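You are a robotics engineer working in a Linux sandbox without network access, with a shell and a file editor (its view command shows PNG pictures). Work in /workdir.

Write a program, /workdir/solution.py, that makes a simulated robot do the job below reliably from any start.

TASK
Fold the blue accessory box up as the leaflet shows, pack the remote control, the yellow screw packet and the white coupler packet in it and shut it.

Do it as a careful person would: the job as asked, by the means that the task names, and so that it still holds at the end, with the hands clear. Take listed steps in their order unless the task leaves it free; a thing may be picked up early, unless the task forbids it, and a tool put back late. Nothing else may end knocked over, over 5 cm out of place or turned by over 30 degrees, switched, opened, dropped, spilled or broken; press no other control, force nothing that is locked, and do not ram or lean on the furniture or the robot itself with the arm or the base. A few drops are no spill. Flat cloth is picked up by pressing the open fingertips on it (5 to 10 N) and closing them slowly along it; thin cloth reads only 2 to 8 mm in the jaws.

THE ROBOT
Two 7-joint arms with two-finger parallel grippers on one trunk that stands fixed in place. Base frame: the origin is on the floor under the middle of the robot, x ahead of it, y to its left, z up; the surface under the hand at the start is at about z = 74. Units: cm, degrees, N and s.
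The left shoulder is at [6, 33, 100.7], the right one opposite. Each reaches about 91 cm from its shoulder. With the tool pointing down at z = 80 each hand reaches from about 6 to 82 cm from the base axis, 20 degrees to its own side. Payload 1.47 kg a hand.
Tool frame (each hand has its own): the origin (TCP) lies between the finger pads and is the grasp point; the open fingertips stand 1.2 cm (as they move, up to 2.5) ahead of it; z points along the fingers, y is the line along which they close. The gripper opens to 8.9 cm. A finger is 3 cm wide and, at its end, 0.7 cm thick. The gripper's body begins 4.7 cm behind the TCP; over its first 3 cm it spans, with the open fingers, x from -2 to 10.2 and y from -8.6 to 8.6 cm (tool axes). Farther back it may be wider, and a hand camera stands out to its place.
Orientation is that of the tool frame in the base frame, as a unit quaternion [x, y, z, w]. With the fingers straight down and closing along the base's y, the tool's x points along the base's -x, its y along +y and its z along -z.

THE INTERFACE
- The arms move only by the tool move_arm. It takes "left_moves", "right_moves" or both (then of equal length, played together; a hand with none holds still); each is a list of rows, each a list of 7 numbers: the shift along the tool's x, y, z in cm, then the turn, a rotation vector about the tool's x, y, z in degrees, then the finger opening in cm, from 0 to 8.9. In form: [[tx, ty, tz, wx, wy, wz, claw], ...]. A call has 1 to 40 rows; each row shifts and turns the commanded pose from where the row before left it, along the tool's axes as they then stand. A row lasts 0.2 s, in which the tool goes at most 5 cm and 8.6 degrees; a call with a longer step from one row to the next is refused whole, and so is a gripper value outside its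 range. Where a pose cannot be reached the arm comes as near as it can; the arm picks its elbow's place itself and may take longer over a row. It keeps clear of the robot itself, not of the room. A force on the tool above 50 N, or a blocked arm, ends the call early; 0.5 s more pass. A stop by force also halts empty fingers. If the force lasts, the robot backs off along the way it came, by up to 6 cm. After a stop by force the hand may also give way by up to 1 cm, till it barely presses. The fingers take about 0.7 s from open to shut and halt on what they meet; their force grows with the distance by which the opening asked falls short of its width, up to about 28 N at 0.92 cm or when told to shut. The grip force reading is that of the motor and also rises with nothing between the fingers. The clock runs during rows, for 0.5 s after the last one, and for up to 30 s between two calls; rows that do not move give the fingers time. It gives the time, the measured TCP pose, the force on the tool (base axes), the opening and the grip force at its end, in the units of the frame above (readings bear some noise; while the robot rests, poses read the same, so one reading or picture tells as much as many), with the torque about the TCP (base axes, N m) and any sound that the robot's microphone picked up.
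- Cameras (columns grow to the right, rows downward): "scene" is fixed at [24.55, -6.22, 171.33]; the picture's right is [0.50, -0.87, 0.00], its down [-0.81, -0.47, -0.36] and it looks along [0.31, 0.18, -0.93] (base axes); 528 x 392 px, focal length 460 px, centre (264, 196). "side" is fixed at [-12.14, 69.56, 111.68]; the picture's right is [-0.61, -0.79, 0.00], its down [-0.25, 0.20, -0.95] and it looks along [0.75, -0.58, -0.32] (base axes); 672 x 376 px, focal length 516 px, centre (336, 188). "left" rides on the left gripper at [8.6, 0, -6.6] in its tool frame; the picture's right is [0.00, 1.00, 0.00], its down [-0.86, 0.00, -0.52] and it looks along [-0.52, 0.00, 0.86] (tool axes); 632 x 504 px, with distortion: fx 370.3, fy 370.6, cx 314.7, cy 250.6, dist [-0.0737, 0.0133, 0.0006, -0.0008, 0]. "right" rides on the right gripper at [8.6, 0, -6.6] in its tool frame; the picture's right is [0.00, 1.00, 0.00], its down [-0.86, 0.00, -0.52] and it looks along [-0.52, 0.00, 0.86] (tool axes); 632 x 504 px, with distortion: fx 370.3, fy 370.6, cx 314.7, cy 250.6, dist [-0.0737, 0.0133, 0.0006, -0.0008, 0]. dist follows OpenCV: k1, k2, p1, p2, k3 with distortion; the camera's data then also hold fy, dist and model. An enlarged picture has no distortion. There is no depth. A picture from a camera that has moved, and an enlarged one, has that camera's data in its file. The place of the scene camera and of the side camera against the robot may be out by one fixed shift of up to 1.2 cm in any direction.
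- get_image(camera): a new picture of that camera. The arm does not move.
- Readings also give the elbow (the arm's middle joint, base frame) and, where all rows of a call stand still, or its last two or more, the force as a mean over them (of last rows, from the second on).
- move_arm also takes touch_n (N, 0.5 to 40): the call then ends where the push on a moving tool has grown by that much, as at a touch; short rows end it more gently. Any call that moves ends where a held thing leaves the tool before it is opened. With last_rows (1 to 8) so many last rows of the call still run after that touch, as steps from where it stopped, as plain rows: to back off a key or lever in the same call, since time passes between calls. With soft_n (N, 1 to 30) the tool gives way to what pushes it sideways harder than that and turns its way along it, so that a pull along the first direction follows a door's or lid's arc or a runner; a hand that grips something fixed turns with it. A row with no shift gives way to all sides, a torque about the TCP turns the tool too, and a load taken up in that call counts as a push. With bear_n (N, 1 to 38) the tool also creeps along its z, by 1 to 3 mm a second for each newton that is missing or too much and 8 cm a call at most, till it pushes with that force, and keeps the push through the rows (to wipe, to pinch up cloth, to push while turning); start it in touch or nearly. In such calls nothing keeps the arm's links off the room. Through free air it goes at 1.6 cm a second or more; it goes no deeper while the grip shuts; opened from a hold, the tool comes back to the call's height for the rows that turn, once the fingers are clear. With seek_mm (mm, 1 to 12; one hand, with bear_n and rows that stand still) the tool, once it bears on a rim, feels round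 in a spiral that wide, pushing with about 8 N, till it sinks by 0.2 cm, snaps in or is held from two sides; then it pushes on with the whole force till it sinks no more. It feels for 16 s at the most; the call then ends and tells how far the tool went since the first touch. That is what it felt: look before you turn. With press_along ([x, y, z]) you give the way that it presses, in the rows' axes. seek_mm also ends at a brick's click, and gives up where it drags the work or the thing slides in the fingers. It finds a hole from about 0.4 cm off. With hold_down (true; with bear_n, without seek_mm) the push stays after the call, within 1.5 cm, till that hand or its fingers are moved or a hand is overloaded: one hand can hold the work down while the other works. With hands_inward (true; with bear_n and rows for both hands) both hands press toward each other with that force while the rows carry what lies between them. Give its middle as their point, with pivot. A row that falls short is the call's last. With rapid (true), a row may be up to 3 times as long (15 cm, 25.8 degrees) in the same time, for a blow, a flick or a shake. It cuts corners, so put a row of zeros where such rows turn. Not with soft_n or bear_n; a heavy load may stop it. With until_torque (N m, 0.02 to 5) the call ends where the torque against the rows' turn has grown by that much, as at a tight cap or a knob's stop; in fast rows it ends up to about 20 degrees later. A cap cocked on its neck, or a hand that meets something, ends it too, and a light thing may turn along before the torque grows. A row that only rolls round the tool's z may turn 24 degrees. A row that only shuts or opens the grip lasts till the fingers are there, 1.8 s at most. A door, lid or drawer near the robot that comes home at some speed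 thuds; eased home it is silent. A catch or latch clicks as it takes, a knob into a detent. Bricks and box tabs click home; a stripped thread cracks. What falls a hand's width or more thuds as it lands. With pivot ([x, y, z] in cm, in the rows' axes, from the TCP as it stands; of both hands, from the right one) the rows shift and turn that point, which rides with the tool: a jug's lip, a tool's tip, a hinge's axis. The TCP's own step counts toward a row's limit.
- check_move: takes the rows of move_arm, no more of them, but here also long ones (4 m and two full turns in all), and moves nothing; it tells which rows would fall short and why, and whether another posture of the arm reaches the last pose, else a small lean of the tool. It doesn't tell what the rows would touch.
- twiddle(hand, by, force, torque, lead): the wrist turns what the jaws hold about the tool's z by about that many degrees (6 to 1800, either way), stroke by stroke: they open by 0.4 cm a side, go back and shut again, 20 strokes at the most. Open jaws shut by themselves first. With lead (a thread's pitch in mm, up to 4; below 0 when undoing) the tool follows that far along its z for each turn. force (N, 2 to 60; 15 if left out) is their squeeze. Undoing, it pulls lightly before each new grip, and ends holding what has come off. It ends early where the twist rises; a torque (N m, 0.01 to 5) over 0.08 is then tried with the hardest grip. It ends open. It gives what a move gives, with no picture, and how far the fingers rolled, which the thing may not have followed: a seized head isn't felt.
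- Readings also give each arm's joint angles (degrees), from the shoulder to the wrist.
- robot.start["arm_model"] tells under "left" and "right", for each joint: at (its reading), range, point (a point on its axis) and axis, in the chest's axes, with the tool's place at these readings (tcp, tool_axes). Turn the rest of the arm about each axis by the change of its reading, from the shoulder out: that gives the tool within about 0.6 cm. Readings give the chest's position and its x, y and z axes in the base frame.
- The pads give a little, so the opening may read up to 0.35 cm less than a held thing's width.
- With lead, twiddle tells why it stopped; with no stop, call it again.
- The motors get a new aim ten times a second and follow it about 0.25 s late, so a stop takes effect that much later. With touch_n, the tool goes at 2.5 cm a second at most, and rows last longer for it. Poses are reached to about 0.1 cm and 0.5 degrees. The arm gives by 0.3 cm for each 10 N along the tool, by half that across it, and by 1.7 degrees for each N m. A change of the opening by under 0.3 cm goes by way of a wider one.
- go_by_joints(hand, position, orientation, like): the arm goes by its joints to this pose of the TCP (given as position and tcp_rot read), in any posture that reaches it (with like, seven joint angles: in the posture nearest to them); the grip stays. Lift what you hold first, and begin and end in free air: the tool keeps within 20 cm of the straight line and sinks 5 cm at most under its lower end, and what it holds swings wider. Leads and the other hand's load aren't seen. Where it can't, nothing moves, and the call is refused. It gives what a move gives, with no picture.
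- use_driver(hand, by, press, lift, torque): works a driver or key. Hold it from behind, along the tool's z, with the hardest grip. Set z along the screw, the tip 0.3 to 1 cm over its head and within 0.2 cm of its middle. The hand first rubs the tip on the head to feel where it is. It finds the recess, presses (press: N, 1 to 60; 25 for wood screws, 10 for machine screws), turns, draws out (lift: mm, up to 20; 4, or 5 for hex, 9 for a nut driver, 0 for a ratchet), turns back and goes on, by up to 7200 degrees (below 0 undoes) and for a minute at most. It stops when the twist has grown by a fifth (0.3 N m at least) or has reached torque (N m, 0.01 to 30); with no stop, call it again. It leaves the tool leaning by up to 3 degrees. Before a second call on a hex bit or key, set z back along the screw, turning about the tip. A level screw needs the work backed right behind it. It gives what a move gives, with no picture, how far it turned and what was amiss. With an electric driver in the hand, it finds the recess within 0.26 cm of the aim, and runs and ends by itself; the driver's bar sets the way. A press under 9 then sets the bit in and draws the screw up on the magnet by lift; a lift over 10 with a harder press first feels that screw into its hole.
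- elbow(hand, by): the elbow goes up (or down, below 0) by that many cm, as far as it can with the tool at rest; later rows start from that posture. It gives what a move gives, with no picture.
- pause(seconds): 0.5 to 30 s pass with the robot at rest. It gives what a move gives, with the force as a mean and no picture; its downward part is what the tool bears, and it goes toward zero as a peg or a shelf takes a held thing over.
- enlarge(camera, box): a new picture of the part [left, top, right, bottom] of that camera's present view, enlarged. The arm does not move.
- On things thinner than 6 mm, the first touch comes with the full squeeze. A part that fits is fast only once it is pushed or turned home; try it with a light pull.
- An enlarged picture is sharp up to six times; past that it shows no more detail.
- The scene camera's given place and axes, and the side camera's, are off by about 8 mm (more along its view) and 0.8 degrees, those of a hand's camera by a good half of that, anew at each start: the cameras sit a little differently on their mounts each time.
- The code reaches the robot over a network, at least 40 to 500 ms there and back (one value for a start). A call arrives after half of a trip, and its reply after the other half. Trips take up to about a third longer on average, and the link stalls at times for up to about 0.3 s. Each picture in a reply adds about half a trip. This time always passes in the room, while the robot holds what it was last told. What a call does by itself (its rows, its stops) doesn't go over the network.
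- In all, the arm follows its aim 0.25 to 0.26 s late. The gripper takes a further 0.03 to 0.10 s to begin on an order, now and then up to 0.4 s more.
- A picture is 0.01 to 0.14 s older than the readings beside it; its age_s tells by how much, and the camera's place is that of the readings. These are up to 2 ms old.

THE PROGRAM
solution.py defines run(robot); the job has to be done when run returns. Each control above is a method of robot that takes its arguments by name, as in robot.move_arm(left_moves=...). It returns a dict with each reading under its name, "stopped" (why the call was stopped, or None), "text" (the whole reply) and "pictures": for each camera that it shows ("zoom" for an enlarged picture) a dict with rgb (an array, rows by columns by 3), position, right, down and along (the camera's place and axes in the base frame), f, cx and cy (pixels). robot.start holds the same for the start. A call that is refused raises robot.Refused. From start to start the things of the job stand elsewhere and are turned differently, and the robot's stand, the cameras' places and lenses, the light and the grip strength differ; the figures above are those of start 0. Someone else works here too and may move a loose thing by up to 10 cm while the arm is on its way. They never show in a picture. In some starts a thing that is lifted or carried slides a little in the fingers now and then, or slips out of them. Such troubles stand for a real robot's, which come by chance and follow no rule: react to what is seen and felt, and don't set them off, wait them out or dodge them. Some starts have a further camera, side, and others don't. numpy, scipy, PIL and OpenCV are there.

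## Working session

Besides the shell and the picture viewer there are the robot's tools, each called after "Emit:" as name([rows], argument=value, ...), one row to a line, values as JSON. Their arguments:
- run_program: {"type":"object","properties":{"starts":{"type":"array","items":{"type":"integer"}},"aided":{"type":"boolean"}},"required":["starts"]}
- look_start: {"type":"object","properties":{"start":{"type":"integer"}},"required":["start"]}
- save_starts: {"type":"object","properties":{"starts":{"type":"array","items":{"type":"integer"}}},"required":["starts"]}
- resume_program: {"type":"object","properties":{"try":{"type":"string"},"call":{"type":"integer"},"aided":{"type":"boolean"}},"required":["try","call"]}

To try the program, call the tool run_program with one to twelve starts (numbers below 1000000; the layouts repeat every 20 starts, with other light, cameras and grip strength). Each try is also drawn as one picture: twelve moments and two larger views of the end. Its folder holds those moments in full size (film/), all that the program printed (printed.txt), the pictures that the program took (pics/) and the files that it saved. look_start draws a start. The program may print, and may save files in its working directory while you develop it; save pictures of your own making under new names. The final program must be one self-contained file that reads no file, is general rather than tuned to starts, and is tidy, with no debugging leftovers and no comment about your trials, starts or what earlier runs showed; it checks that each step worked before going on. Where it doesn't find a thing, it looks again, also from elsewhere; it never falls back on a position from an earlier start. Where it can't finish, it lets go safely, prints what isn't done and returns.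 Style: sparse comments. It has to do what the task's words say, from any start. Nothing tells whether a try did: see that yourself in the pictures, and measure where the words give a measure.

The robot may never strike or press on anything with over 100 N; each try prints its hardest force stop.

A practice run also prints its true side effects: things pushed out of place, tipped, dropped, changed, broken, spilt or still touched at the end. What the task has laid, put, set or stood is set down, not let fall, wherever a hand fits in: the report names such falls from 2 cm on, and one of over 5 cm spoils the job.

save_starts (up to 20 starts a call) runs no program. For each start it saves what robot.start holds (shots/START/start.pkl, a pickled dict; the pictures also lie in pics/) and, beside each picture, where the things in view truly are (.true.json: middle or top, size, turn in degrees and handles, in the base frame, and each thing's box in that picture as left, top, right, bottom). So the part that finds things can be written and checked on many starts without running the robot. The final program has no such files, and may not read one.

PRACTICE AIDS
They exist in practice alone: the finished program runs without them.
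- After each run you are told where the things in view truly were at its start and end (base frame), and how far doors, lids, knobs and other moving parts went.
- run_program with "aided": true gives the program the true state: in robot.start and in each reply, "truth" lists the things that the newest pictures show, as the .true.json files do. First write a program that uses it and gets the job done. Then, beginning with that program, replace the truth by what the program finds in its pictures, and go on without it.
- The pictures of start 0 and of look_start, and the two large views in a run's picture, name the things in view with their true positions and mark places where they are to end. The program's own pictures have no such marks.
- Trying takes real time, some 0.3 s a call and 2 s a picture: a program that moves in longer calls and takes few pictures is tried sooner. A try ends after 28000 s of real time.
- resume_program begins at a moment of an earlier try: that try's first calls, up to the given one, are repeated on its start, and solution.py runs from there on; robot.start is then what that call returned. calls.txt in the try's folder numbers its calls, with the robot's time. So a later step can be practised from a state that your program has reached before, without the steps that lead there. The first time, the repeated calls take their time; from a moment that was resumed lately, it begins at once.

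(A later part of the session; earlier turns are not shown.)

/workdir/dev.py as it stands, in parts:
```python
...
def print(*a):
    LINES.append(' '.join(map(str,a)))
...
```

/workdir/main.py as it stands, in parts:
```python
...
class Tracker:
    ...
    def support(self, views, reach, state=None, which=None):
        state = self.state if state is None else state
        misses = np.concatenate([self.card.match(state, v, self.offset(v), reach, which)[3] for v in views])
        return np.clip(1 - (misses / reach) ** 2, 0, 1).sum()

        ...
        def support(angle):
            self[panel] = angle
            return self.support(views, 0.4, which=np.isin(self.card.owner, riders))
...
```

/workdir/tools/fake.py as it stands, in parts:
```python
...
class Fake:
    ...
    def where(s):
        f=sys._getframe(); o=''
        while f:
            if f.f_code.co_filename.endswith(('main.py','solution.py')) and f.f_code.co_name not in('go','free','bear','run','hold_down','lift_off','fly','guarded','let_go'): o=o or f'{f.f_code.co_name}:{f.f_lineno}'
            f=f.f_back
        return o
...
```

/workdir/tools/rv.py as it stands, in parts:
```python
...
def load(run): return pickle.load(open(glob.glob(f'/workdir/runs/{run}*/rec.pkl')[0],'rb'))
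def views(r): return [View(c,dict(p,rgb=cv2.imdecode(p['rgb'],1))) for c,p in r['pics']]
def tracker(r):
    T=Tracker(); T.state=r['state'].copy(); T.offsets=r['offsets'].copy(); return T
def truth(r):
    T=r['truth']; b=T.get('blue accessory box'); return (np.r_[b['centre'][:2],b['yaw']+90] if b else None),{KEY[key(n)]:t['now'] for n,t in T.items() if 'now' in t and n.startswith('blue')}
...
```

```bash
cd /workdir; cat > tools/ang.py <<'E'
# ang.py RUNDIR from to keys... : exact truth per call
import pickle,sys,numpy as np
np.set_printoptions(precision=2,suppress=True,linewidth=220)
L=pickle.load(open(f'/workdir/runs/{sys.argv[1]}/log.pkl','rb'))
for e in L[1:]:
    k,kw,o,n,T=e
    if int(sys.argv[2])<=n<=int(sys.argv[3]):
        hs=[h for h in('left','right') if h+'_moves' in kw]
        print(n,*[f"{h[0]} z{o[h+'_position'][2]-74:.2f} F{np.array(o[h+'_ft_force']).round()} g{o[h+'_finger_gap']:.2f}/{o[h+'_finger_force']:.0f}" for h in hs],*[f'{a}={T.get(a)}' for a in sys.argv[4:]],o.get('heard') or '')
E
python tools/ang.py 047_start0 118 135 fw bw low lwt liw lfe lbe; python tools/ang.py 047_start0 140 152 fw bw row rwt riw rfe rbe; python tools/ang.py 047_start9 122 127 fw bw low lwt liw lfe lbe; cut -c1-200 runs/047_start5/dbg.txt | tail -42
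```

```text
118 l z21.47 F[ 0.  1. -0.] g0.00/22 r z2.83 F[0. 3. 4.] g0.32/25 fw=91.9 bw=89.9 low=None lwt=None liw=0.0 lfe=None lbe=94.3 
119 l z7.09 F[ 0. -1.  0.] g0.00/22 fw=91.9 bw=89.9 low=-0.5 lwt=0.1 liw=0.0 lfe=None lbe=None 
120 l z12.41 F[0. 1. 0.] g0.00/22 r z2.78 F[-3. -3. 11.] g0.32/25 fw=92.2 bw=90.5 low=57.9 lwt=7.4 liw=6.7 lfe=88.6 lbe=None 
121 l z8.82 F[-1.  1.  1.] g6.99/0 fw=92.2 bw=None low=89.8 lwt=71.6 liw=14.5 lfe=89.9 lbe=94.2 
122 l z7.75 F[-1.  3.  5.] g4.70/3 fw=91.2 bw=89.7 low=90.1 lwt=68.2 liw=54.0 lfe=89.7 lbe=94.2 
123 l z3.94 F[0. 4. 6.] g3.48/4 fw=91.2 bw=89.8 low=90.3 lwt=65.7 liw=92.2 lfe=89.8 lbe=94.2 
124 l z3.89 F[-0.  3.  2.] g0.96/3 fw=91.2 bw=89.8 low=90.3 lwt=65.3 liw=114.5 lfe=89.9 lbe=90.1 
125 l z3.49 F[-16.  11.  39.] g1.00/5 fw=91.2 bw=89.8 low=90.1 lwt=68.7 liw=110.6 lfe=89.7 lbe=89.9 
126 l z4.24 F[  1.   1. -10.] g0.99/27 fw=91.2 bw=89.8 low=90.0 lwt=68.7 liw=111.3 lfe=89.6 lbe=89.6 
127 l z4.27 F[ 0. -1.  2.] g3.02/0 fw=91.2 bw=89.9 low=89.3 lwt=62.1 liw=104.0 lfe=89.5 lbe=89.6 
128 l z3.87 F[-0.  2.  1.] g0.92/2 fw=91.2 bw=89.9 low=90.3 lwt=61.7 liw=118.0 lfe=89.9 lbe=89.9 
129 l z3.60 F[-3.  4. 10.] g0.92/3 fw=91.1 bw=89.9 low=90.1 lwt=66.9 liw=113.0 lfe=89.7 lbe=89.7 
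130 l z4.10 F[ 1.  1. -0.] g0.92/27 fw=91.1 bw=89.9 low=90.1 lwt=66.4 liw=113.5 lfe=89.7 lbe=89.7 
131 l z4.04 F[ 0. -1.  1.] g3.05/0 fw=91.1 bw=89.8 low=89.4 lwt=59.1 liw=108.3 lfe=89.5 lbe=89.7 
132 l z3.74 F[-2.  2. -0.] g0.97/9 fw=91.2 bw=89.9 low=90.3 lwt=61.1 liw=118.6 lfe=90.0 lbe=90.0 
133 l z3.34 F[-12.   6.  30.] g0.97/4 fw=91.0 bw=89.7 low=90.0 lwt=82.6 liw=97.7 lfe=89.6 lbe=90.0 click, click
134 l z4.49 F[  1.   2. -10.] g0.97/25 fw=91.0 bw=89.7 low=89.7 lwt=83.2 liw=97.1 lfe=89.6 lbe=89.6 
135 l z4.49 F[ 2.  1. -9.] g0.97/25 fw=91.1 bw=89.7 low=89.7 lwt=83.2 liw=97.1 lfe=89.6 lbe=89.6 
140 r z5.25 F[0. 0. 0.] g0.01/23 fw=91.0 bw=89.7 row=-0.5 rwt=1.0 riw=1.1 rfe=None rbe=None 
141 l z4.15 F[-1.  2. -0.] g0.91/24 r z12.37 F[-0. -1.  0.] g0.01/22 fw=90.9 bw=None row=55.0 rwt=6.5 riw=5.8 rfe=90.8 rbe=None 
142 r z8.72 F[ 1. -1.  3.] g7.01/0 fw=90.9 bw=None row=90.3 rwt=86.8 riw=10.9 rfe=90.8 rbe=90.0 
143 r z7.63 F[-1.  0.  3.] g4.69/1 fw=90.9 bw=None row=90.3 rwt=99.3 riw=28.6 rfe=90.7 rbe=89.9 
144 r z3.96 F[-0. -1.  7.] g3.25/3 fw=90.9 bw=None row=90.3 rwt=99.0 riw=61.7 rfe=89.9 rbe=90.0 
145 r z4.07 F[-1.  1.  4.] g1.10/7 fw=90.9 bw=None row=90.3 rwt=68.7 riw=110.0 rfe=90.0 rbe=90.0 
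146 r z3.61 F[-3. -0. 14.] g1.21/7 fw=90.8 bw=None row=90.3 rwt=68.7 riw=110.1 rfe=90.0 rbe=90.0 
147 r z4.15 F[-0.  0.  1.] g0.95/27 fw=90.8 bw=None row=90.1 rwt=69.0 riw=111.1 rfe=89.7 rbe=89.7 
148 r z4.15 F[-1.  0.  0.] g3.02/0 fw=90.8 bw=None row=89.7 rwt=77.6 riw=101.7 rfe=89.6 rbe=89.6 
149 r z3.98 F[-1.  1.  2.] g0.96/1 fw=90.8 bw=None row=89.9 rwt=81.9 riw=98.4 rfe=89.6 rbe=89.6 click, click
150 r z3.93 F[-1.  4.  3.] g1.00/3 fw=90.8 bw=None row=90.0 rwt=81.9 riw=98.4 rfe=89.6 rbe=89.6 
151 r z4.11 F[0. 3. 0.] g0.92/28 fw=90.8 bw=None row=90.0 rwt=81.7 riw=98.7 rfe=89.6 rbe=89.6 
152 r z4.13 F[-0.  3.  0.] g0.92/28 fw=90.8 bw=None row=90.0 rwt=81.7 riw=98.7 rfe=89.6 rbe=89.6 
122 l z21.60 F[-0.  0. -1.] g0.00/23 r z2.81 F[-4.  0. 16.] g0.32/25 fw=92.0 bw=88.3 low=None lwt=None liw=-0.0 lfe=None lbe=94.6 
123 l z7.32 F[ 0. -1.  1.] g0.00/23 fw=92.2 bw=88.4 low=0.5 lwt=0.1 liw=0.1 lfe=None lbe=None 
124 l z12.54 F[0. 1. 1.] g0.00/23 r z2.74 F[-6. -6. 23.] g0.32/25 fw=92.2 bw=88.4 low=57.8 lwt=6.3 liw=5.6 lfe=None lbe=None 
125 l z9.06 F[1. 1. 3.] g7.04/1 fw=None bw=88.4 low=90.4 lwt=66.2 liw=15.7 lfe=95.1 lbe=94.5 
126 l z9.38 F[-11.   0.  33.] g5.50/26 fw=92.2 bw=88.4 low=89.6 lwt=71.0 liw=21.3 lfe=95.1 lbe=94.5 
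127 l z6.79 F[-1.  4.  3.] g3.80/2 fw=91.3 bw=88.0 low=90.0 lwt=68.6 liw=25.8 lfe=95.0 lbe=94.5 
[46] landed: l[-6.2  3.   3.5] F[-1. -2.  2.] g0.27 25N 
[52] back 88: l[ 6.3  3.2 15.8] F[-2.  6.  7.] g0.29 25N fw=8 bw=88 box[5.4 2.7 0. ]
[54] back 112: l[11.8  2.6 15.7] F[-2. -4. 14.] g0.29 25N fw=16 riw=-4 bw=89 rwt=-5 row=-11 box[10.2  4.  -1. ]
[55] back over: l[16.3  3.4 11.5] F[-0. -1.  5.] g0.29 25N fw=-26 bw=136 riw=-1 box[9.6 4.5 0. ]
[56] back home: l[ 4.8  3.4 16. ] F[-0. -1. -1.] g0.29 25N fw=-5 bw=76 row=-1 rwt=-1 box[6.1 3.3 1. ]
[57] back home: l[-6.2  2.8  3.6] F[-0. -0.  1.] g0.29 25N fw=88 bw=59
[60] landed: l[-6.2  3.   3.2] F[-1. -0.  2.] g0.29 25N fw=90 bw=60
[63] look: [34.3 21.5 21.5] sh[0.7 0.5 0.8] e[-0.03  0.05 -0.52] bw=60.8/60
[71] landed: l[-6.3  2.7  3.2] F[-1. -0.  4.] g0.28 25N bw=62
[75] look: [41.9 14.5  0. ] sh[0.6 0.6 0.6] e[-0.07  0.04 -0.98] bw=63.4/63
[77] ear over: r[-3.3 -6.3  2.4] F[ 2. -0.  0.] g0.01 rfe=172 bw=65
[80] nudged: r[  6.9 -11.6  12.6] F[ 0.  0. -0.] g0.01 bw=94 rfe=94
[81] nudge off: r[ 13.5 -21.9  10.4] F[ 0. -1.  1.] g0.01 bw=67 box[ 0.1 -0.   1. ]
[83] ear over: r[ 4.9 -6.1  3.3] F[-0. -1.  1.] g0.01 rbe=151 bw=56 box[0.1 0.1 1. ]
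[87] landed: l[-6.   2.9  3.1] F[-1.  1.  3.] g0.26 24N bw=59 rbe=82 box[0.2 0.1 1. ]
[89] nudged: r[  7.2 -11.5  12.9] F[ 0. -0.  0.] g0.01 bw=92
[90] nudge off: r[ 13.7 -22.   10.5] F[ 0.  0. -1.] g0.01 bw=67 box[0.2 0.1 1. ]
[94] look: [42.  14.7 -0. ] sh[0.6 0.7 0.6] e[-0.06  0.05 -1.03] rfe=95.5/94 rbe=83.5/82
[98] ears open: r[ 0.6 -9.6  2.6] F[-1.  0.  0.] g3.48 0N fw=71 bw=65
[99] ears pinched: r[ 0.6 -9.6  2.6] F[-0.  0.  0.] g0.33 24N rbe=90
[100] L off: r[ 0.6 -9.6  2.6] F[-1.  1. -0.] g0.26 25N 
[101] upright: r[ 0.7 -9.1  0.3] F[-7. -1. 21.] g0.40 26N rbe=113 rfe=119 bw=90 fw=90 box[-1.3 -2.2 14. ]
[106] look: [40.5 12.5 13.8] sh[0.5 0.5 0.2 0.5] e[-0.15  0.02 -0.23] fw=81.0/80 bw=91.0/90 rfe=103.9/118! rbe=83.5/113!
[108] ear over: l[-3.8  6.1  2.7] F[1. 0. 0.] g0.00 lfe=159 rfe=111 fw=69
[111] ear over: l[3.3 6.3 2.2] F[-1.  0. -0.] g0.00 lbe=155 lfe=87
[116] look: [40.7 12.5 13.8] sh[0.5 0.6 0.6] e[-0.06 -0.08 -0.21] lfe=87.9/87 lbe=84.5/nan
[120] rolled: l[-2.5 22.6  5.6] F[-0.  0. -0.] g0.00 r[ 0.4 -8.3  0.9] F[-1. -0.  4.] g0.29 25N rbe=106 rfe=107 row=14 bw=90 fw=66 box[ 0.6 -0.6  0.2]
[121] side 60: l[-2.3 16.7 10.4] F[-0.  1.  0.] g0.00 r[ 0.3 -7.1  0.4] F[-2. -1.  7.] g0.29 25N liw=5 row=1 lwt=6 low=60 box[-0.   0.6  1.2]
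[123] roll 120: l[-2.1  8.1  5.9] F[-2.  8. 14.] g4.93 9N lwt=31 liw=88 lfe=93 low=90 lbe=91
[125] squeezed: l[-2.2  8.9  2.2] F[  1. -10.   9.] g5.70 15N lfe=89 liw=104 lwt=20 box[-0.2  0.9  1.2]
[126] pressed: l[-1.9  8.6  2. ] F[-11.   3.  44.] g6.10 15N  box[-0.2  0.9  1.2]
[128] relaxed: l[-2.2  9.1  2.4] F[ 2. -8.  4.] g5.56 12N  box[-0.3  1.   1.2]
[129] squeezed: l[-2.1  9.   2.4] F[-5. -4. 20.] g5.56 12N  box[-0.2  0.9  1.2]
   >> 130 stopped in row 8 (left hand): the force on the tool passed its limit at 55 N (the readings are from after the stop)
[130] pressed: l[-1.8  8.7  2.1] F[-11.   5.  49.] g6.03 13N  box[-0.1  0.9  1.2]
[132] relaxed: l[-1.9  8.7  2.1] F[ 1.  2. -0.] g6.03 12N  box[-0.2  0.8  1.2]
[133] squeezed: l[-2.   9.1  2.1] F[ 2. -8.  8.] g6.03 12N  box[-0.4  1.2  1.2]
   >> 134 stopped in row 7 (left hand): the force on the tool passed its limit at 60 N (the readings are from after the stop)
[134] pressed: l[-1.7  8.9  2.1] F[-1.  1.  6.] g6.02 14N  box[-0.2  1.1  0.2]
[136] relaxed: l[-1.7  9.   2.1] F[1. 0. 3.] g6.01 14N  box[-0.2  1.1  0.2]
GIVEUP the left wall did not lock
t 364.1 real 1040
```

```bash
cd /workdir; cut -c1-200 runs/047_start18/dbg.txt | head -50
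```

```text
[17] survey: [36.8 17.4 13.2] sh[0.9 0.8 0.8 0.9 1. ] e[-0.04 -0.02 -0.79]
[18] goods: yel e[-0.3 -0.1  0.  -0.5] whi e[-0.4 -0.   0.  -0.5] rem e[-0.2 -0.1  0.  -0.5]
[20] look: [36.8 17.4 13.2] sh[0.8] e[-0.04 -0.01 -0.79]
[25] look: [36.8 17.4 13.3] sh[0.7 1. ] e[-0.12 -0.05 -0.75]
[29] pried: r[-11.6  -6.9   4.9] F[-7. -1.  5.] g0.01 fw=54 box[ 0.2 -0.1  0.7]
[32] look: [36.9 17.3 13.6] sh[0.7 0.6] e[-0.04  0.02 -0.36] fw=24.5/24
[34] front over: r[-4.6 -7.   4.8] F[-3.  1.  0.] g0.01 fw=116
   >> 36 stopped in row 3 (left hand): the held thing left the tool
[39] look: [36.9 17.3 13.6] sh[0.8 0.7] e[-0.04  0.01 -0.4 ] fw=59.7/59
[43] pinched: l[-6.   2.9  3.6] F[-0.  0.  3.] g0.29 25N fw=90 box[0.  0.7 0.4]
[46] landed: l[-6.1  3.   3.6] F[ 1. -0.  2.] g0.29 25N  box[-0.1  0.8  0.4]
[52] back 88: l[ 6.2  3.1 15.8] F[-2.  5.  5.] g0.33 25N fw=9 bw=88 box[ 5.6  2.3 -0.6]
[54] back 112: l[11.7  2.7 15.7] F[-3.  0. 15.] g0.33 25N fw=25 riw=-3 bw=80 row=-9 rwt=-3 box[11.3  3.2 -0.6]
[55] back over: l[17.4  2.8 13.4] F[ 9. -5. 35.] g0.33 24N fw=2 bw=109 box[14.3  3.9 -0.6]
[56] back home: l[ 4.8  3.2 16.2] F[ 0.  0. -1.] g0.27 25N fw=13 bw=52 row=-1 box[7.9 2.9 0.4]
[57] back home: l[-6.2  2.8  3.6] F[-0. -0.  1.] g0.27 25N fw=81 bw=47
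[60] landed: l[-6.2  3.   1.8] F[-1. -1.  2.] g0.27 24N fw=90
[63] look: [36.6 17.8 13.3] sh[0.7 0.2 0.9] e[-0.06 -0.06 -0.74] bw=48.9/49
[71] landed: l[-6.   2.4  1.8] F[-0.  1.  2.] g0.29 25N rwt=-0 box[0.1 0.  1. ]
[75] look: [43.  14.   0.1] sh[0.5 0.6 0.5] e[-0.13  0.02 -0.9 ] bw=49.2/49
[77] ear over: r[-3.3 -6.3  2.3] F[ 1. -0.  1.] g0.01 rfe=171 riw=-0
[80] nudged: r[  7.  -11.5  12.8] F[ 1. -0. -0.] g0.01 fw=92 rlw=3 rfe=94 bw=90
[81] nudge off: r[ 13.5 -21.9  10.5] F[-1.  1.  0.] g0.01 fw=90 bw=53
[83] ear over: r[ 4.8 -5.9  3.2] F[ 0. -0. -0.] g0.01 bw=39
[87] landed: l[-6.   2.4  1.7] F[ 0. -0.  2.] g0.26 25N bw=41
[89] nudged: r[  6.9 -11.4  12.8] F[ 0. -1. -1.] g0.01 rlw=66 bw=61 box[0.  0.1 0.9]
[90] nudge off: r[ 13.5 -21.8  10.6] F[-1. -1.  0.] g0.01 rlw=34 bw=42
[94] look: [42.9 14.1 -0.2] sh[0.2 0.3 0. ] e[-0.09  0.12 -0.15] bw=70.0/45! rfe=93.8/94 rbe=93.1/1! rlw=2.9/34!
[96] nudged: r[  6.9 -11.2  12.9] F[ 1. -0. -0.] g0.01 fw=92 rlw=41 bw=84
[97] nudge off: r[ 13.6 -21.8  10.6] F[ 0. -0. -1.] g0.01 fw=90 rlw=35 bw=50
[99] ear over: r[ 5.  -5.9  3.4] F[ 0.  0. -0.] g0.01 bw=44
[103] landed: l[-6.   2.3  1.6] F[0. 1. 3.] g0.26 25N bw=46
[105] nudged: r[  7.  -11.2  12.9] F[ 0. -0. -0.] g0.01 fw=92 rlw=40 bw=83
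[106] nudge off: r[ 13.6 -21.6  10.6] F[-1.  0.  0.] g0.01 fw=90 rlw=35 bw=51
[110] look: [42.9 14.1 -0.3] sh[0.3 0.3 0.5] e[-0.09  0.12 -0.31] bw=70.7/49! lbe=-6.1/0 rfe=94.1/94 rbe=96.3/-1!
[112] nudged: r[  7.1 -11.1  12.9] F[ 0. -1. -1.] g0.01 fw=92 rlw=42 bw=82
[113] nudge off: r[ 13.7 -21.6  10.6] F[1. 0. 0.] g0.01 fw=90 rlw=35 bw=50
[115] ear over: r[ 4.9 -5.8  3.3] F[0. 0. 0.] g0.01 bw=43
[119] landed: l[-6.1  2.3  1.5] F[-0.  2.  5.] g0.29 25N bw=46
[121] nudged: r[  7.  -11.2  12.9] F[ 1. -0. -0.] g0.01 fw=92 rlw=43 bw=82
[122] nudge off: r[ 13.8 -21.6  10.7] F[-0.  1. -0.] g0.01 fw=90 rlw=35 bw=50
[127] look: [42.9 14.1 -0.3] sh[0.3 0.3 0.  0.2] e[-0.12  0.11 -0.31] bw=69.5/49! lbe=-7.9/0 rfe=94.4/94 rbe=99.0/-1! rlw=26.3/34
GIVEUP the right ears did not stay in
t 342.7 real 869
```

```bash
cd /workdir; RAW=1 COLS=2 python tools/rv.py 047_start0 277; python -c "
import cv2
a=cv2.imread('runs/047_start0/film/11_646s.png'); print(a.shape)"; python tools/ang.py 047_start0 262 275 fw bw l tf llw rlw
```

```text
(400, 640, 3)
262 l z7.47 F[ 1.  1. -0.] g0.00/22 fw=89.8 bw=89.8 l=-0.5 tf=55.4 llw=88.2 rlw=88.0 
263 r z25.63 F[-0. -0. -0.] g6.53/0 fw=89.8 bw=89.8 l=-0.5 tf=55.4 llw=88.2 rlw=88.0 
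264 r z20.12 F[-1.  2.  2.] g5.13/0 fw=None bw=89.8 l=3.6 tf=107.6 llw=88.2 rlw=88.0 
265 r z14.20 F[-1. -1.  4.] g5.61/4 fw=89.8 bw=91.0 l=39.6 tf=117.4 llw=88.3 rlw=88.3 
266 r z12.42 F[-1. -1.  6.] g5.80/2 fw=89.8 bw=91.0 l=51.0 tf=118.7 llw=88.5 rlw=88.5 
267 r z11.61 F[ 0. -1.  4.] g5.90/4 fw=89.8 bw=91.1 l=57.1 tf=117.3 llw=88.6 rlw=88.6 
268 r z10.76 F[1. 1. 2.] g5.73/4 fw=89.8 bw=91.1 l=64.8 tf=116.2 llw=88.8 rlw=88.8 
269 r z8.41 F[-2. -2. 14.] g7.51/8 fw=85.4 bw=90.8 l=84.5 tf=93.8 llw=89.1 rlw=89.1 
270 l z7.91 F[0. 1. 0.] g0.00/22 r z10.09 F[-0.  1.  2.] g7.11/0 fw=85.3 bw=90.8 l=84.3 tf=93.9 llw=None rlw=89.1 
271 l z15.64 F[0. 0. 0.] g0.00/22 r z21.41 F[-0.  0. -0.] g6.96/0 fw=85.3 bw=None l=84.3 tf=93.9 llw=89.1 rlw=89.1 
272 r z29.20 F[1. 1. 0.] g6.96/0 fw=85.3 bw=90.8 l=84.3 tf=93.9 llw=89.1 rlw=None 
273 fw=85.3 bw=90.8 l=84.3 tf=93.9 llw=89.1 rlw=None 
274 l z29.94 F[1. 1. 0.] g0.00/22 fw=None bw=None l=84.3 tf=93.9 llw=89.1 rlw=None 
275 fw=None bw=None l=84.3 tf=93.9 llw=89.1 rlw=None 
```

View /workdir/runs/047_start0/film.png

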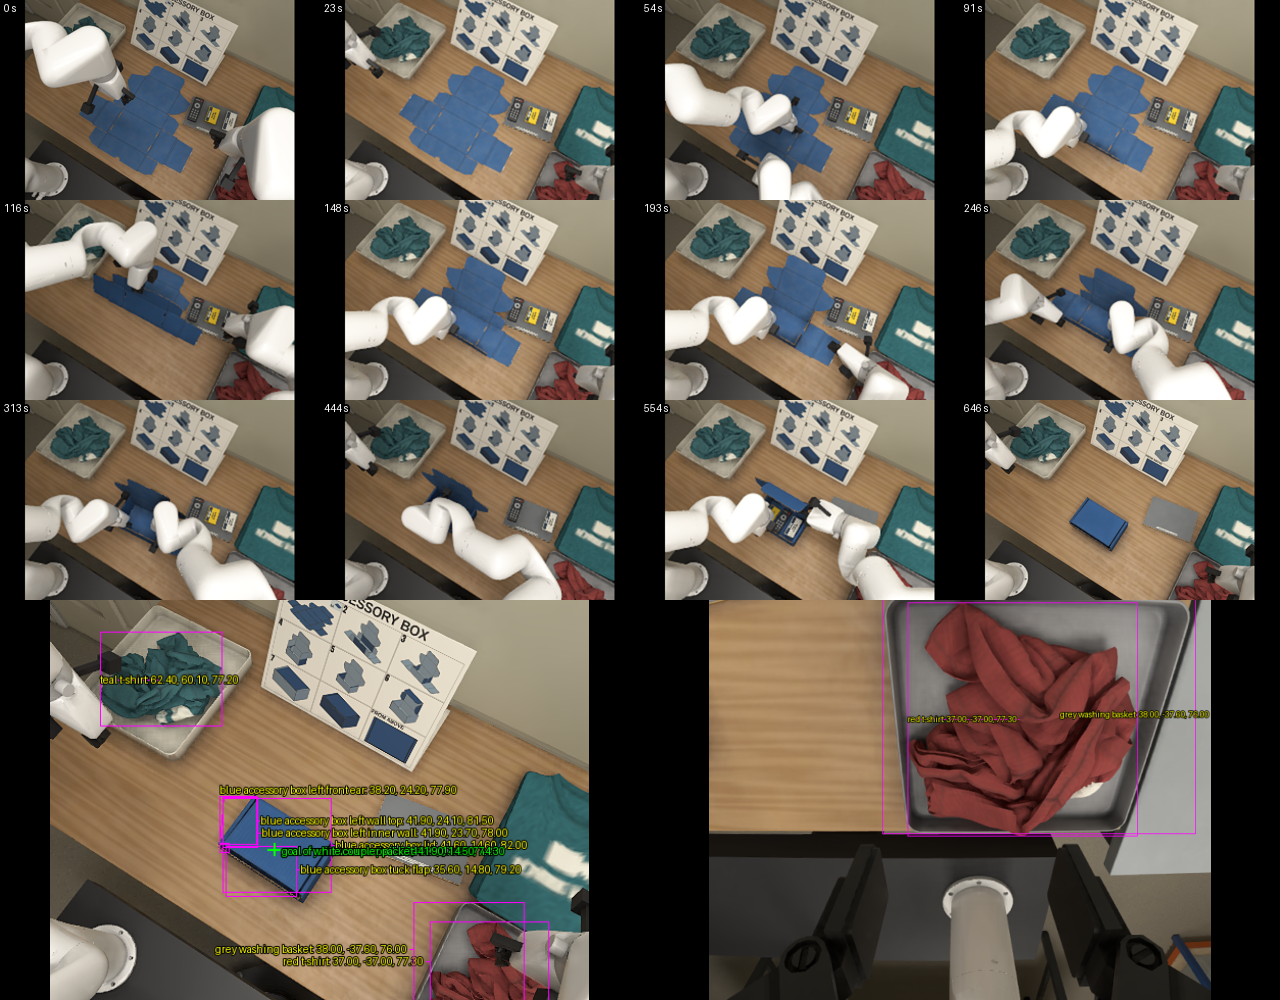

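View /tmp/m.png

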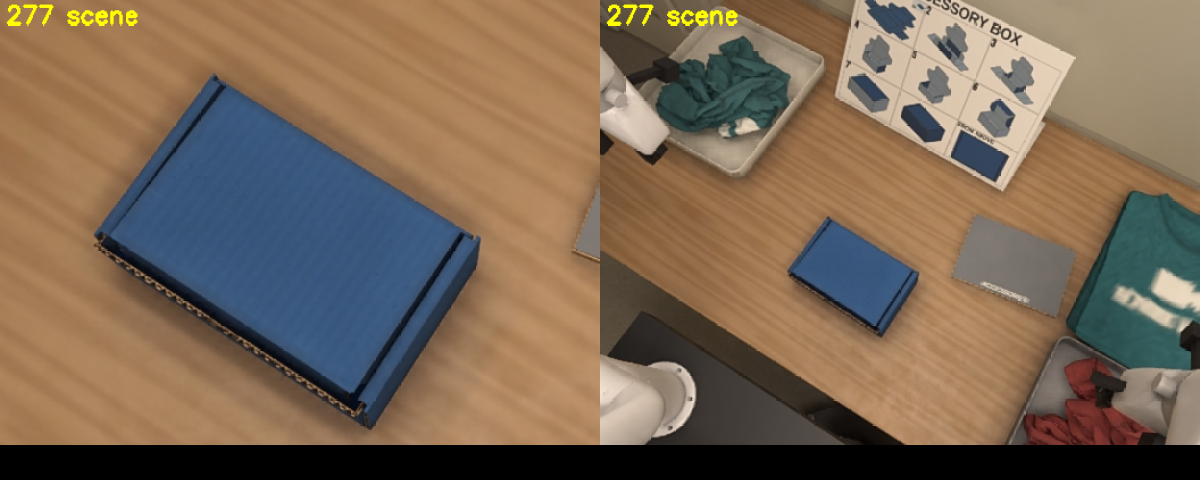

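```bash
cd /workdir; nproc; free -g | head -2; python - <<'E'
import pickle,numpy as np
np.set_printoptions(precision=2,suppress=True)
L=pickle.load(open('runs/047_start0/log.pkl','rb'))
for e in L[1:]:
    k,kw,o,n,T=e
    if n in(218,231,251,262,265,267,268,269,270) and 'blu' in T:
        b=T['blu']; a=np.radians(b[3]); R=np.array([[np.cos(a),np.sin(a)],[-np.sin(a),np.cos(a)]])
        print(n,b,[(g,R@(np.array(T[g][:2])-b[:2]),T[g][2],T[g][3]-b[3]) for g in('yel','whi','rem') if g in T])
R=pickle.load(open('runs/047_start0/rec.pkl','rb'))
for r in R:
    if r['n'] in (219,277):
        for n,t in r['truth'].items():
            if n[:3] in('yel','whi','rem') or n.endswith(('lid','flap','wing','box')): print(r['n'],t)
E
```

```text
2
               total        used        free      shared  buff/cache   available
Mem:               3           0           3           0           0           3
218 [43.3, 20.6, 74.1, 0.0, 0] [('yel', array([0.5, 5.5]), 75.1, -3.0), ('whi', array([ 0.6, -5.6]), 75.1, 4.0), ('rem', array([0.3, 0.2]), 75.1, 0.0)]
231 [43.4, 14.8, 74.2, -2.0, 0] [('yel', array([0.5 , 5.62]), 75.1, -4.0), ('whi', array([ 0.5 , -5.59]), 75.2, 4.0), ('rem', array([0.29, 0.21]), 75.1, 0.0)]
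251 [43.5, 14.6, 74.2, -2.0, 0] [('yel', array([0.4 , 5.62]), 75.1, -3.0), ('whi', array([ 0.5 , -5.59]), 75.2, 4.0), ('rem', array([0.19, 0.21]), 75.1, 0.0)]
262 [43.4, 14.6, 74.1, -2.0, 0] [('yel', array([0.5 , 5.62]), 75.1, -3.0), ('whi', array([ 0.6 , -5.58]), 75.1, 4.0), ('rem', array([0.29, 0.21]), 75.1, 0.0)]
265 [43.5, 14.5, 74.1, -2.0, 0] [('yel', array([0.4 , 5.62]), 75.1, -3.0), ('whi', array([ 0.5 , -5.59]), 75.1, 4.0), ('rem', array([0.19, 0.21]), 75.1, 0.0)]
267 [43.6, 14.5, 74.1, -1.0, 0] [('yel', array([0.5 , 5.61]), 75.1, -4.0), ('whi', array([ 0.5 , -5.69]), 75.1, 4.0), ('rem', array([0.3 , 0.21]), 75.1, -1.0)]
268 [43.0, 14.4, 74.1, -2.0, 0] [('yel', array([0.4 , 5.62]), 75.1, -3.0), ('whi', array([ 0.5 , -5.69]), 75.1, 4.0), ('rem', array([0.19, 0.21]), 75.1, 0.0)]
269 [41.5, 14.6, 74.1, -3.0, 0] [('yel', array([0.5 , 5.73]), 75.1, -3.0), ('whi', array([ 0.6 , -5.78]), 75.1, 4.0), ('rem', array([0.29, 0.22]), 75.1, 0.0)]
270 [41.5, 14.6, 74.1, -2.0, 0] [('yel', array([0.5 , 5.72]), 75.1, -4.0), ('whi', array([ 0.5 , -5.79]), 75.1, 4.0), ('rem', array([0.29, 0.21]), 75.1, 0.0)]
219 {'name': 'blue accessory box', 'centre': [43.3, 20.6, 74.1], 'size': [19.6, 12.3, 0.3], 'yaw': -90.0, 'tilt': 0, 'foot_top_z': [74.0, 74.3]}
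219 {'name': 'remote control', 'centre': [43.6, 20.8, 75.1], 'size': [4.0, 11.0, 1.6], 'yaw': -90.0, 'tilt': 0, 'foot_top_z': [74.3, 75.9]}
219 {'name': 'yellow screw packet', 'centre': [43.8, 26.1, 75.1], 'size': [4.6, 7.0, 1.6], 'yaw': -93.0, 'tilt': 0, 'foot_top_z': [74.3, 75.9]}
219 {'name': 'white coupler packet', 'centre': [43.9, 15.0, 75.1], 'size': [4.2, 8.4, 1.7], 'yaw': -86.0, 'tilt': 0, 'foot_top_z': [74.3, 76.0]}
219 {'name': 'blue accessory box lid', 'centre': [49.6, 20.6, 87.4], 'moves': 'turns', 'axis': [0.0, -1.0, 0.0], 'pivot': [49.5, 20.6, 81.4], 'now': -0.2, 'shut_open': [90.0, 0.0]}
219 {'name': 'blue accessory box tuck flap', 'centre': [49.7, 20.6, 96.7], 'handles': [[49.7, 20.6, 99.2]], 'moves': 'turns', 'axis': [0.0, -1.0, 0.0], 'pivot': [49.7, 20.6, 93.4], 'now': -0.0, 'shut_open': [90.0, 0.0]}
219 {'name': 'blue accessory box right lid wing', 'centre': [49.6, 9.2, 87.5], 'handles': [[49.5, 6.3, 88.6]], 'moves': 'turns', 'axis': [-0.01, 0.0, -1.0], 'pivot': [49.6, 11.9, 87.3], 'now': 1.2, 'shut_open': [90.0, 0.0]}
277 {'name': 'blue accessory box', 'centre': [41.5, 14.6, 74.1], 'size': [19.6, 12.3, 0.3], 'yaw': -92.0, 'tilt': 0, 'foot_top_z': [74.0, 74.3]}
277 {'name': 'remote control', 'centre': [41.8, 14.8, 75.1], 'size': [4.0, 11.0, 1.6], 'yaw': -92.0, 'tilt': 0, 'foot_top_z': [74.3, 75.9]}
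277 {'name': 'yellow screw packet', 'centre': [42.2, 20.3, 75.1], 'size': [4.6, 7.0, 1.6], 'yaw': -96.0, 'tilt': 0, 'foot_top_z': [74.3, 75.9]}
277 {'name': 'white coupler packet', 'centre': [41.8, 8.8, 75.1], 'size': [4.2, 8.4, 1.7], 'yaw': -88.0, 'tilt': 0, 'foot_top_z': [74.3, 76.0]}
277 {'name': 'blue accessory box left lid wing', 'centre': [41.7, 23.3, 79.2], 'handles': [[40.2, 23.4, 76.5]], 'moves': 'turns', 'axis': [-1.0, 0.04, 0.09], 'pivot': [42.1, 23.2, 82.0], 'now': 89.1, 'shut_open': [90.0, 0.0]}
277 {'name': 'blue accessory box lid', 'centre': [41.6, 14.6, 82.0], 'moves': 'turns', 'axis': [-0.04, -1.0, 0.0], 'pivot': [47.6, 14.3, 81.4], 'now': 84.3, 'shut_open': [90.0, 0.0]}
277 {'name': 'blue accessory box tuck flap', 'centre': [35.6, 14.8, 79.2], 'handles': [[35.6, 14.8, 76.7]], 'moves': 'turns', 'axis': [-0.04, -1.0, 0.0], 'pivot': [35.7, 14.8, 82.5], 'now': 93.9, 'shut_open': [90.0, 0.0]}
```

```bash
cd /workdir; cat > /tmp/t1.py <<'E'
import sys; sys.path.insert(0,'/workdir/tools'); from rv import *
R=load('047_start0')
for r in R:
    if r['n'] in (277,261):
        V=views(r); P,A=truth(r); print(r['n'],P,A.get('lid'))
        for lid,flap in((88,92),(60,64),(45,64),(30,64),(15,64),(0,60)):
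            T=tracker(r); T.state=r['prior'].copy(); T['lid']=lid; T['flap']=flap
            sp=np.r_[1.5,1.5,3,np.where(T.state[3:],8,2)]
            t=time.time(); T.fit(V[:1],sp,2.5); print(lid,T.state[:3],round(T['lid']),round(T['flap']),round(T['front']),np.round(T.shares,2),round(T.support(V[:1],0.3)),round(time.time()-t,2))
E
python /tmp/t1.py; COLS=2 python tools/rv.py 047_start0 277 261
```

```text
261 [43.5 14.6 -2. ] -0.5
88 [43.41 14.81 -1.72] 88 92 90 [0.65] 114 0.15
60 [43.46 14.81 -1.85] 61 64 90 [0.51] 73 0.14
45 [43.51 14.81 -1.83] 50 64 90 [0.48] 70 0.14
30 [43.52 14.81 -1.71] 15 64 89 [0.61] 144 0.14
15 [43.52 14.81 -1.75] 14 66 90 [0.52] 150 0.14
0 [43.51 14.81 -1.75] -1 56 90 [0.85] 266 0.15
277 [41.5 14.6 -2. ] 84.3
88 [41.47 14.76 -1.97] 86 95 86 [0.74] 117 0.14
60 [41.53 14.76 -2.03] 65 64 91 [0.55] 80 0.14
45 [41.52 14.76 -2.02] 47 64 91 [0.53] 92 0.14
30 [41.52 14.76 -2.02] 34 64 86 [0.55] 115 0.14
15 [41.48 14.76 -1.99] 18 64 86 [0.49] 121 0.14
0 [41.51 14.76 -2.03] 0 59 86 [0.32] 93 0.13
```

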